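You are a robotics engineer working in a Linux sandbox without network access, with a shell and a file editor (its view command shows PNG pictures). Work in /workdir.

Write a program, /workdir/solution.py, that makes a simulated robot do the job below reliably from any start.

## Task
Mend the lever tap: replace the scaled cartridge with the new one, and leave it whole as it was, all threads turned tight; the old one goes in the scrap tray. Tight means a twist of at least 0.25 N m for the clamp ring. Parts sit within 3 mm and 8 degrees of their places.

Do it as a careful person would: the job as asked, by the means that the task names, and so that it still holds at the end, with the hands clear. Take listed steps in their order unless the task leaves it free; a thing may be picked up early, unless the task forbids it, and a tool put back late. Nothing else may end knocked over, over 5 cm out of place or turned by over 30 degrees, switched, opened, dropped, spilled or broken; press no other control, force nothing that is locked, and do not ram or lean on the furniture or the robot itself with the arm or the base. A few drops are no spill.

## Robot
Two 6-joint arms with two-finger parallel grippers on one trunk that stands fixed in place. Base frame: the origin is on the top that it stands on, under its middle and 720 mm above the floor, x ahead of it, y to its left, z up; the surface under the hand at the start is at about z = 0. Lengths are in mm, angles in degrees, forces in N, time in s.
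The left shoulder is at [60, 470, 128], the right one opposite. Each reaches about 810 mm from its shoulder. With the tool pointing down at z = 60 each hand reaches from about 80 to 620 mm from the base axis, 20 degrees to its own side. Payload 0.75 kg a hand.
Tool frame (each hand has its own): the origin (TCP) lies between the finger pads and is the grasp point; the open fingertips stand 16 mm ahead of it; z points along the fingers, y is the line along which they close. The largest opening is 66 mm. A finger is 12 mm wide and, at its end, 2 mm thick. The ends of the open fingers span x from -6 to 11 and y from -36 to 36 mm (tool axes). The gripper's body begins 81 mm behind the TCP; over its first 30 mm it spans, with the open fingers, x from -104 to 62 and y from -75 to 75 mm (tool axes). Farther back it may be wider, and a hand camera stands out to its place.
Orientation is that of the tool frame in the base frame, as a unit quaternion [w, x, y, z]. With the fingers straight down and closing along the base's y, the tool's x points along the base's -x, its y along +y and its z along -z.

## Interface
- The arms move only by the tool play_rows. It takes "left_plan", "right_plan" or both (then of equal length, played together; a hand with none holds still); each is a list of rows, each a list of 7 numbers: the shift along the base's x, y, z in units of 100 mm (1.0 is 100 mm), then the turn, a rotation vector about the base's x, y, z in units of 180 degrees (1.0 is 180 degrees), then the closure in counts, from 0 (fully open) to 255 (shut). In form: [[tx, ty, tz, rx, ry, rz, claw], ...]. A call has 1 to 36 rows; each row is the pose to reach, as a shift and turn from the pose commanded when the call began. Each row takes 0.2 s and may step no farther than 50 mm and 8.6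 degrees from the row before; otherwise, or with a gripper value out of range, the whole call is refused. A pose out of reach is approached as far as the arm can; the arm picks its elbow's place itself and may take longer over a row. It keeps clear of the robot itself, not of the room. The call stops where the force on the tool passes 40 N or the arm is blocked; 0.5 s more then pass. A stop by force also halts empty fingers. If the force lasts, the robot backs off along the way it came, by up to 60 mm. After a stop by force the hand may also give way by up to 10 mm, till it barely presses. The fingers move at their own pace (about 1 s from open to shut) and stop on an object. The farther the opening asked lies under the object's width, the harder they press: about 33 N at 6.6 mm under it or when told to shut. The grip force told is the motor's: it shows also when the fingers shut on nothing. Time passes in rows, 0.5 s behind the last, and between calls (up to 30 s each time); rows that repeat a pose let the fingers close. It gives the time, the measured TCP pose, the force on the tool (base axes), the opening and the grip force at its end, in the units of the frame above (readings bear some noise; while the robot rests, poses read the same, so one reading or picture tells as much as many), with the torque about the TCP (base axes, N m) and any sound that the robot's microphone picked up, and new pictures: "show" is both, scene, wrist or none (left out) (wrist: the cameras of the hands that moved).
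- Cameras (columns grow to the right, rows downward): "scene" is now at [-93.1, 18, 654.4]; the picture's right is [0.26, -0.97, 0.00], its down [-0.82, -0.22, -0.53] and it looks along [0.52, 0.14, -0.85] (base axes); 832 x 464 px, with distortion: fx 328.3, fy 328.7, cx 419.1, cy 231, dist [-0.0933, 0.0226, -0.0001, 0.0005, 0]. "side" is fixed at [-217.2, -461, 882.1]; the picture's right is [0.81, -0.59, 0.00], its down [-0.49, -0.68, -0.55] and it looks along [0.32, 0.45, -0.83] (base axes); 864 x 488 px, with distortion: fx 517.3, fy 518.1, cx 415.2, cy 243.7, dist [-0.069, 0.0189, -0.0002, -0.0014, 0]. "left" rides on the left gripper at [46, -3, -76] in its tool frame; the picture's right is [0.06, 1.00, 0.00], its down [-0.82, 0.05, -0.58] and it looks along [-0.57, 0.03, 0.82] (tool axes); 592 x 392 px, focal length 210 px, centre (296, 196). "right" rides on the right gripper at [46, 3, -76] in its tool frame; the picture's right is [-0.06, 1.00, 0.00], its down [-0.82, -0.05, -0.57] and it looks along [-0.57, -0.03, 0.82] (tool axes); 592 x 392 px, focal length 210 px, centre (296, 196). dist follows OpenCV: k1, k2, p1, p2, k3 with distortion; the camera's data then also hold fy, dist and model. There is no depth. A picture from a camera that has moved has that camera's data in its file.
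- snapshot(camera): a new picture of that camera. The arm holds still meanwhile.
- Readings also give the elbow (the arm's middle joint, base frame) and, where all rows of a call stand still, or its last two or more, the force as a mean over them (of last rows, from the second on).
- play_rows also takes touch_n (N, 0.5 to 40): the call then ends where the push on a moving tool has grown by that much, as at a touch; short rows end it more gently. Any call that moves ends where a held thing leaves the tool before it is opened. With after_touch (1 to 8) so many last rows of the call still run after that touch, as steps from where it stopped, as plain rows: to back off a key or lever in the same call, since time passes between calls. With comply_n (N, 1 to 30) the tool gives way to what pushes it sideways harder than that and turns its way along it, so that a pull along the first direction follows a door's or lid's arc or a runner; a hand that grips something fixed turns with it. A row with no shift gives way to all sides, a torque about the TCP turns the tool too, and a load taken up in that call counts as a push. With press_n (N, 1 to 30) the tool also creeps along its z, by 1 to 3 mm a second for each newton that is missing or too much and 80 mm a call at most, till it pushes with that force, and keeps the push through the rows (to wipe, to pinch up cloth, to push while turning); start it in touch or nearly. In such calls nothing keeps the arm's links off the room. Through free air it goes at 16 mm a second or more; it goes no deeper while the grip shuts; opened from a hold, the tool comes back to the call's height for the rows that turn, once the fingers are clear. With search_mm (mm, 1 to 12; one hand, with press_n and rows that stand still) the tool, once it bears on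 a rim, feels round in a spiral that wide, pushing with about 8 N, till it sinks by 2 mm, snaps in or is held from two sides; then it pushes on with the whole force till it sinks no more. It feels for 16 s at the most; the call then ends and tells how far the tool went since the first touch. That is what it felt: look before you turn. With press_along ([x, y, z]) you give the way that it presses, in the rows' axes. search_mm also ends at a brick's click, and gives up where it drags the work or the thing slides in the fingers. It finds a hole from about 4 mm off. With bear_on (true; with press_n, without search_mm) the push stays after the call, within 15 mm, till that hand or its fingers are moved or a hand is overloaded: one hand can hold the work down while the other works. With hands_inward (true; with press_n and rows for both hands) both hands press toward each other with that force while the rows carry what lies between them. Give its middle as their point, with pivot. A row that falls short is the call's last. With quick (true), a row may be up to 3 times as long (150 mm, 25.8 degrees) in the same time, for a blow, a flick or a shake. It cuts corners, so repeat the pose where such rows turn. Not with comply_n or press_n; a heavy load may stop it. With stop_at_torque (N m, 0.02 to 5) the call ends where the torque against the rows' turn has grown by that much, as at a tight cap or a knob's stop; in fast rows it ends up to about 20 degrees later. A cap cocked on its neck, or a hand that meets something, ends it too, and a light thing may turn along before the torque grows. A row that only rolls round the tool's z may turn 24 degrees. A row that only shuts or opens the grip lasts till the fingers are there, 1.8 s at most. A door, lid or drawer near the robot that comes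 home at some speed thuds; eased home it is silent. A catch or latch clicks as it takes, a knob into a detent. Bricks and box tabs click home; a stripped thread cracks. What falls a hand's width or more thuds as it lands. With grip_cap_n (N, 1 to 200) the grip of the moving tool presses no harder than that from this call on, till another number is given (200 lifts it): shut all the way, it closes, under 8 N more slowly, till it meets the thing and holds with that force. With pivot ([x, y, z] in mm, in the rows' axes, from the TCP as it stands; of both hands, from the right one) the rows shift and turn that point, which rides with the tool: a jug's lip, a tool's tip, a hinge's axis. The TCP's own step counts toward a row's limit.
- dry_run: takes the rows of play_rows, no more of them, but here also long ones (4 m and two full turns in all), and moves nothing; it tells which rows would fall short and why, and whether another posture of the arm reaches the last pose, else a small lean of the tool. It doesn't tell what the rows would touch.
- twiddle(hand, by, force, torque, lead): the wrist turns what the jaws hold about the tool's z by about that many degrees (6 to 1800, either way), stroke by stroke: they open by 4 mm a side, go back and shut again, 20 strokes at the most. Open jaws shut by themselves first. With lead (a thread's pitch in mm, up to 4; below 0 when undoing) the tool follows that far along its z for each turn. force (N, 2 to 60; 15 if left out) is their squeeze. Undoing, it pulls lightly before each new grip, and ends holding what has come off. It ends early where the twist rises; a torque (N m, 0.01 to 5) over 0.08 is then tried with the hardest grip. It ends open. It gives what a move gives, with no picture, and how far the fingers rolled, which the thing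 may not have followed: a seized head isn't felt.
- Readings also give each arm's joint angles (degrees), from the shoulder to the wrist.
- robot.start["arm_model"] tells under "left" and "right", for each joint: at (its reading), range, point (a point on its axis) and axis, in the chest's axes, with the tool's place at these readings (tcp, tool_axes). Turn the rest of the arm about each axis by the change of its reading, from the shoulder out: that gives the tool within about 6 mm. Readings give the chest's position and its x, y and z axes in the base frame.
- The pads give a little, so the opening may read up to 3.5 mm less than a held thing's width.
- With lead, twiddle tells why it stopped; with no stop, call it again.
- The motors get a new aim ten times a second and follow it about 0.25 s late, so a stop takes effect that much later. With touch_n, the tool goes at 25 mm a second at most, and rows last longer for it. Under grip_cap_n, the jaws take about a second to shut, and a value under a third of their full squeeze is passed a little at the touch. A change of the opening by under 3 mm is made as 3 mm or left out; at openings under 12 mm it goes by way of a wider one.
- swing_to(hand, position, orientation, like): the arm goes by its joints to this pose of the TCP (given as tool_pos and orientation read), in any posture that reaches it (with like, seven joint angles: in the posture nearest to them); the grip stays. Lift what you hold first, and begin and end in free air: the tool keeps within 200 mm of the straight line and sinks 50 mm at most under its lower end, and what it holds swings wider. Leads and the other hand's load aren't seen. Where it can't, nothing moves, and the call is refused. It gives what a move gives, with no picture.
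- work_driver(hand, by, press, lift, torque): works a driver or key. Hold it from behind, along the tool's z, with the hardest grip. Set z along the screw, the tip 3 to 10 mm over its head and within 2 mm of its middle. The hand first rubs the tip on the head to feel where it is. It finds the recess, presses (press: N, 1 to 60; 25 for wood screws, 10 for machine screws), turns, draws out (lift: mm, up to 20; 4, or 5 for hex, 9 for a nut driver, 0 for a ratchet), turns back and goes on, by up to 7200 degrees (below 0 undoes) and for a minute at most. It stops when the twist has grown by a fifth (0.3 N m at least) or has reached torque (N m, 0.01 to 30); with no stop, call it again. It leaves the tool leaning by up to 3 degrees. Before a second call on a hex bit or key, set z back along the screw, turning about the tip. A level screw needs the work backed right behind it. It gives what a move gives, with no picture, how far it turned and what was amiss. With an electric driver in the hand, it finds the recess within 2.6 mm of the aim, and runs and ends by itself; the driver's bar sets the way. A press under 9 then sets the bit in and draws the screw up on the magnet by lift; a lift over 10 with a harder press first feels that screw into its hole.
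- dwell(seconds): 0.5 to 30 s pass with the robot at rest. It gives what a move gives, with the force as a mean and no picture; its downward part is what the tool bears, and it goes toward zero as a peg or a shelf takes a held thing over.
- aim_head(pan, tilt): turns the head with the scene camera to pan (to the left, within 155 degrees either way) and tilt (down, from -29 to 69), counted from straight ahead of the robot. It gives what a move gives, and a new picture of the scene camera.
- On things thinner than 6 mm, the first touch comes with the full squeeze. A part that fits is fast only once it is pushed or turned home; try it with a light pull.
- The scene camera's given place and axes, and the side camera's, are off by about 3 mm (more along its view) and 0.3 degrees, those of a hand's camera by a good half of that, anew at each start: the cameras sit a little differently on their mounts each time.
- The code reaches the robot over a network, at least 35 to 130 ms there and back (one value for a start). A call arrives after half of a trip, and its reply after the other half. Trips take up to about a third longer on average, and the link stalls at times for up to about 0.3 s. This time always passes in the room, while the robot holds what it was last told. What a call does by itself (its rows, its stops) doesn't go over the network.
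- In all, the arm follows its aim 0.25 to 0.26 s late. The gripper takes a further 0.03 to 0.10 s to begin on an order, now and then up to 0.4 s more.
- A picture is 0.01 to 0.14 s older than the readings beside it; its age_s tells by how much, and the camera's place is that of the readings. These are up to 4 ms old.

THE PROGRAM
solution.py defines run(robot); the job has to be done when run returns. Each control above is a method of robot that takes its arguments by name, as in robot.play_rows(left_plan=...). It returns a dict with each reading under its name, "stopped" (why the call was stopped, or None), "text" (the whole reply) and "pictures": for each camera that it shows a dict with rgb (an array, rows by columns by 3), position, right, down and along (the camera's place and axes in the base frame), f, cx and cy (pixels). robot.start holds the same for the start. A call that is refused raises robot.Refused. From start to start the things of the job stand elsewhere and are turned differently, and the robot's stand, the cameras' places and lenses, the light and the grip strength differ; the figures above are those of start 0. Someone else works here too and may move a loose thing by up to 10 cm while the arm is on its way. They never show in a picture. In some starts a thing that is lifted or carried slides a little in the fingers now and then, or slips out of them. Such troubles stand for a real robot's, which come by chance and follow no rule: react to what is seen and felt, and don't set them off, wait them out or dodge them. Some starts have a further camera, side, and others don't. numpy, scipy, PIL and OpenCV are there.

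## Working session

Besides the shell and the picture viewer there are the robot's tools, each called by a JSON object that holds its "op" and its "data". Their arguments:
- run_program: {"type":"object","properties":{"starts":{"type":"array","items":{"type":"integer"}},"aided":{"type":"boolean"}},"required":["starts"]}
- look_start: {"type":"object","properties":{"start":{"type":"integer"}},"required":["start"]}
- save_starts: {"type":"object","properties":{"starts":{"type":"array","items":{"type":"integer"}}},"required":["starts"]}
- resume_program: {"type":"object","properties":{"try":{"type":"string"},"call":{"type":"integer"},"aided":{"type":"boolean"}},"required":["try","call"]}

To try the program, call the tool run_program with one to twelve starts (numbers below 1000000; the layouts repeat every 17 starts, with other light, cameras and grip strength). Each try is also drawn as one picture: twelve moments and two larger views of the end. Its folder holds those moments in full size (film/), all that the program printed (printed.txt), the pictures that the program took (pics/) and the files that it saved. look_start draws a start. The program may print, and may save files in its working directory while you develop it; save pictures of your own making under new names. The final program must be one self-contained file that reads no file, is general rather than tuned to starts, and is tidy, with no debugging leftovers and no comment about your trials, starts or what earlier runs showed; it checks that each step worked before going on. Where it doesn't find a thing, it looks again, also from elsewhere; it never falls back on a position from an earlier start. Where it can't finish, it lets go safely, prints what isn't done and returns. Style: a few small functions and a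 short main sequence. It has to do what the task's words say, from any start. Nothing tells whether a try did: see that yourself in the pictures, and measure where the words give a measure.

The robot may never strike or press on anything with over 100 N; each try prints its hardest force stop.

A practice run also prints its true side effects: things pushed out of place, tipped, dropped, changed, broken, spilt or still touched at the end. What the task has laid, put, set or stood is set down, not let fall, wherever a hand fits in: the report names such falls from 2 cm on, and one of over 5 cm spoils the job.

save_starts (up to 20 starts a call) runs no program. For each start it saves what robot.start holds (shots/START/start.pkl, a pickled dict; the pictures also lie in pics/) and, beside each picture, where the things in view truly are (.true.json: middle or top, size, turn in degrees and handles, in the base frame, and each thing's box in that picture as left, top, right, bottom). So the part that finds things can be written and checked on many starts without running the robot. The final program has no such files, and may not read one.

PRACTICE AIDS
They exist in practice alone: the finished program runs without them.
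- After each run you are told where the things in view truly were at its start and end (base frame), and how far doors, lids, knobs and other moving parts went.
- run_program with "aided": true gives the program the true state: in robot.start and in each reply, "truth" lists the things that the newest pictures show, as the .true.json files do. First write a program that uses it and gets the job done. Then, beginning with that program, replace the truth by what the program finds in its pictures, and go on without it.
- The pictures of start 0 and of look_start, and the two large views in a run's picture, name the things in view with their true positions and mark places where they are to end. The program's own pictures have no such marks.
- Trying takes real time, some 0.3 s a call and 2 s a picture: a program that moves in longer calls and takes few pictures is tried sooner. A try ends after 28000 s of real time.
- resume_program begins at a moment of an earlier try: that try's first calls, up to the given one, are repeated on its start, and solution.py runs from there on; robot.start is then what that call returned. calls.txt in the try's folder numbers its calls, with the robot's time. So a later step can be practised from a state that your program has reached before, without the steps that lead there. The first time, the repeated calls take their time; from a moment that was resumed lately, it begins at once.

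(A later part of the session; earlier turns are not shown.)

View /workdir/tmp/a.png

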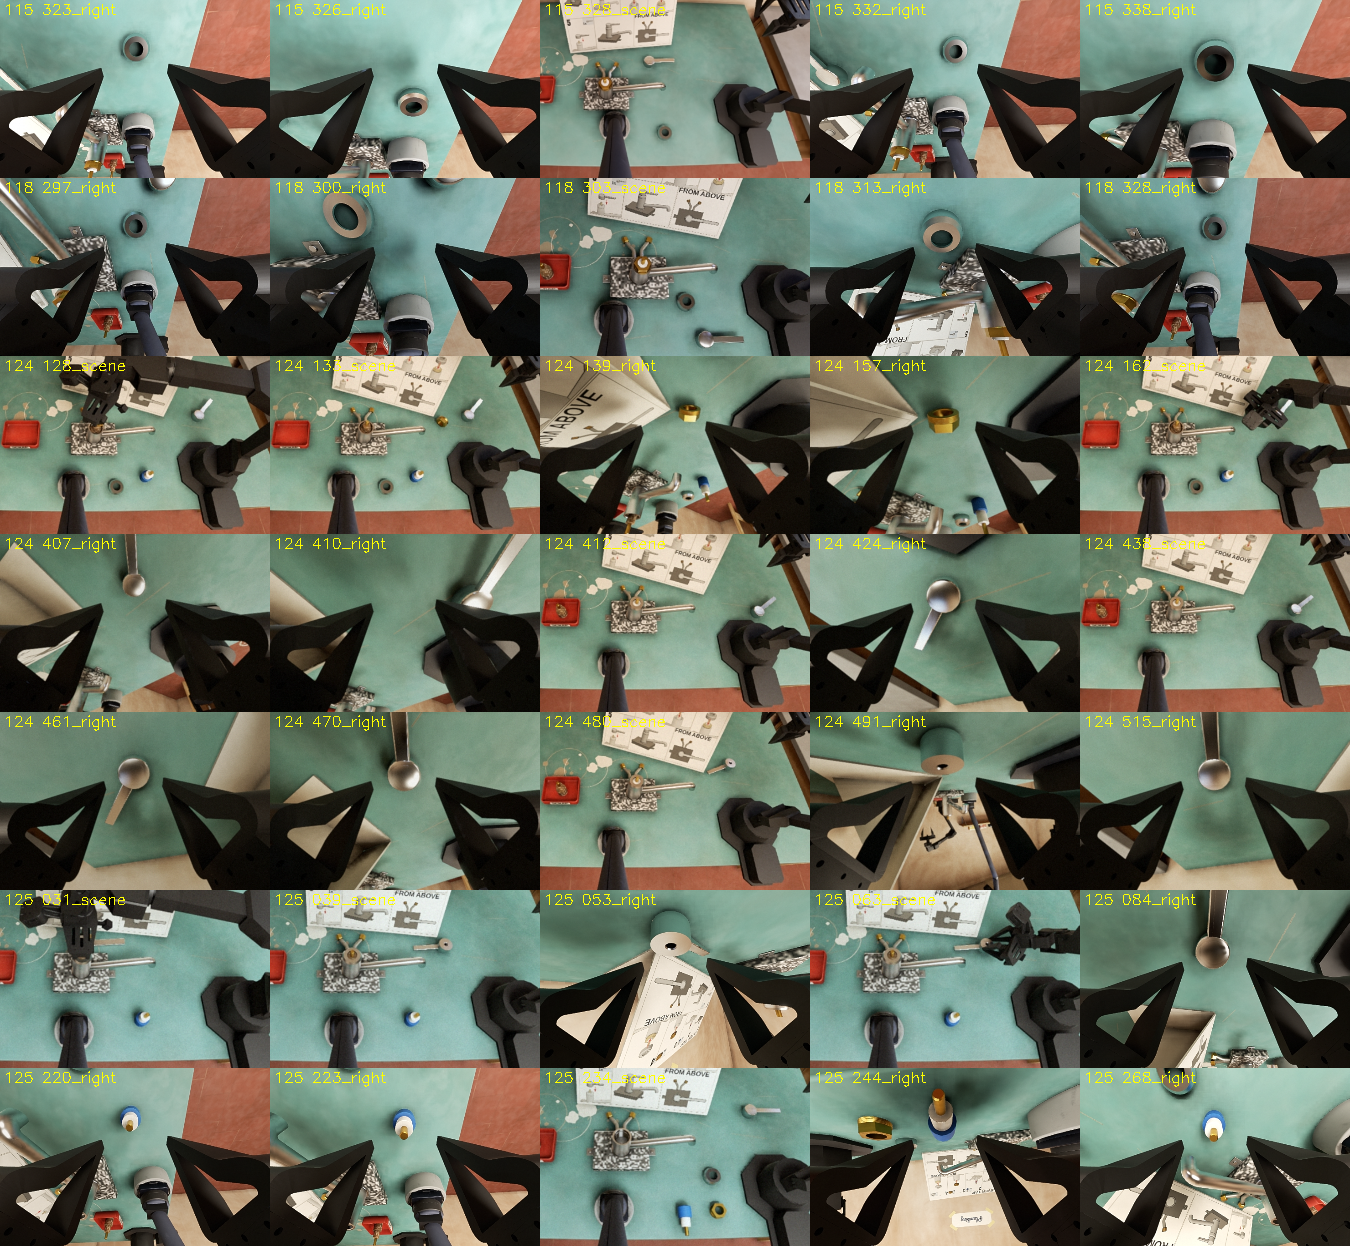

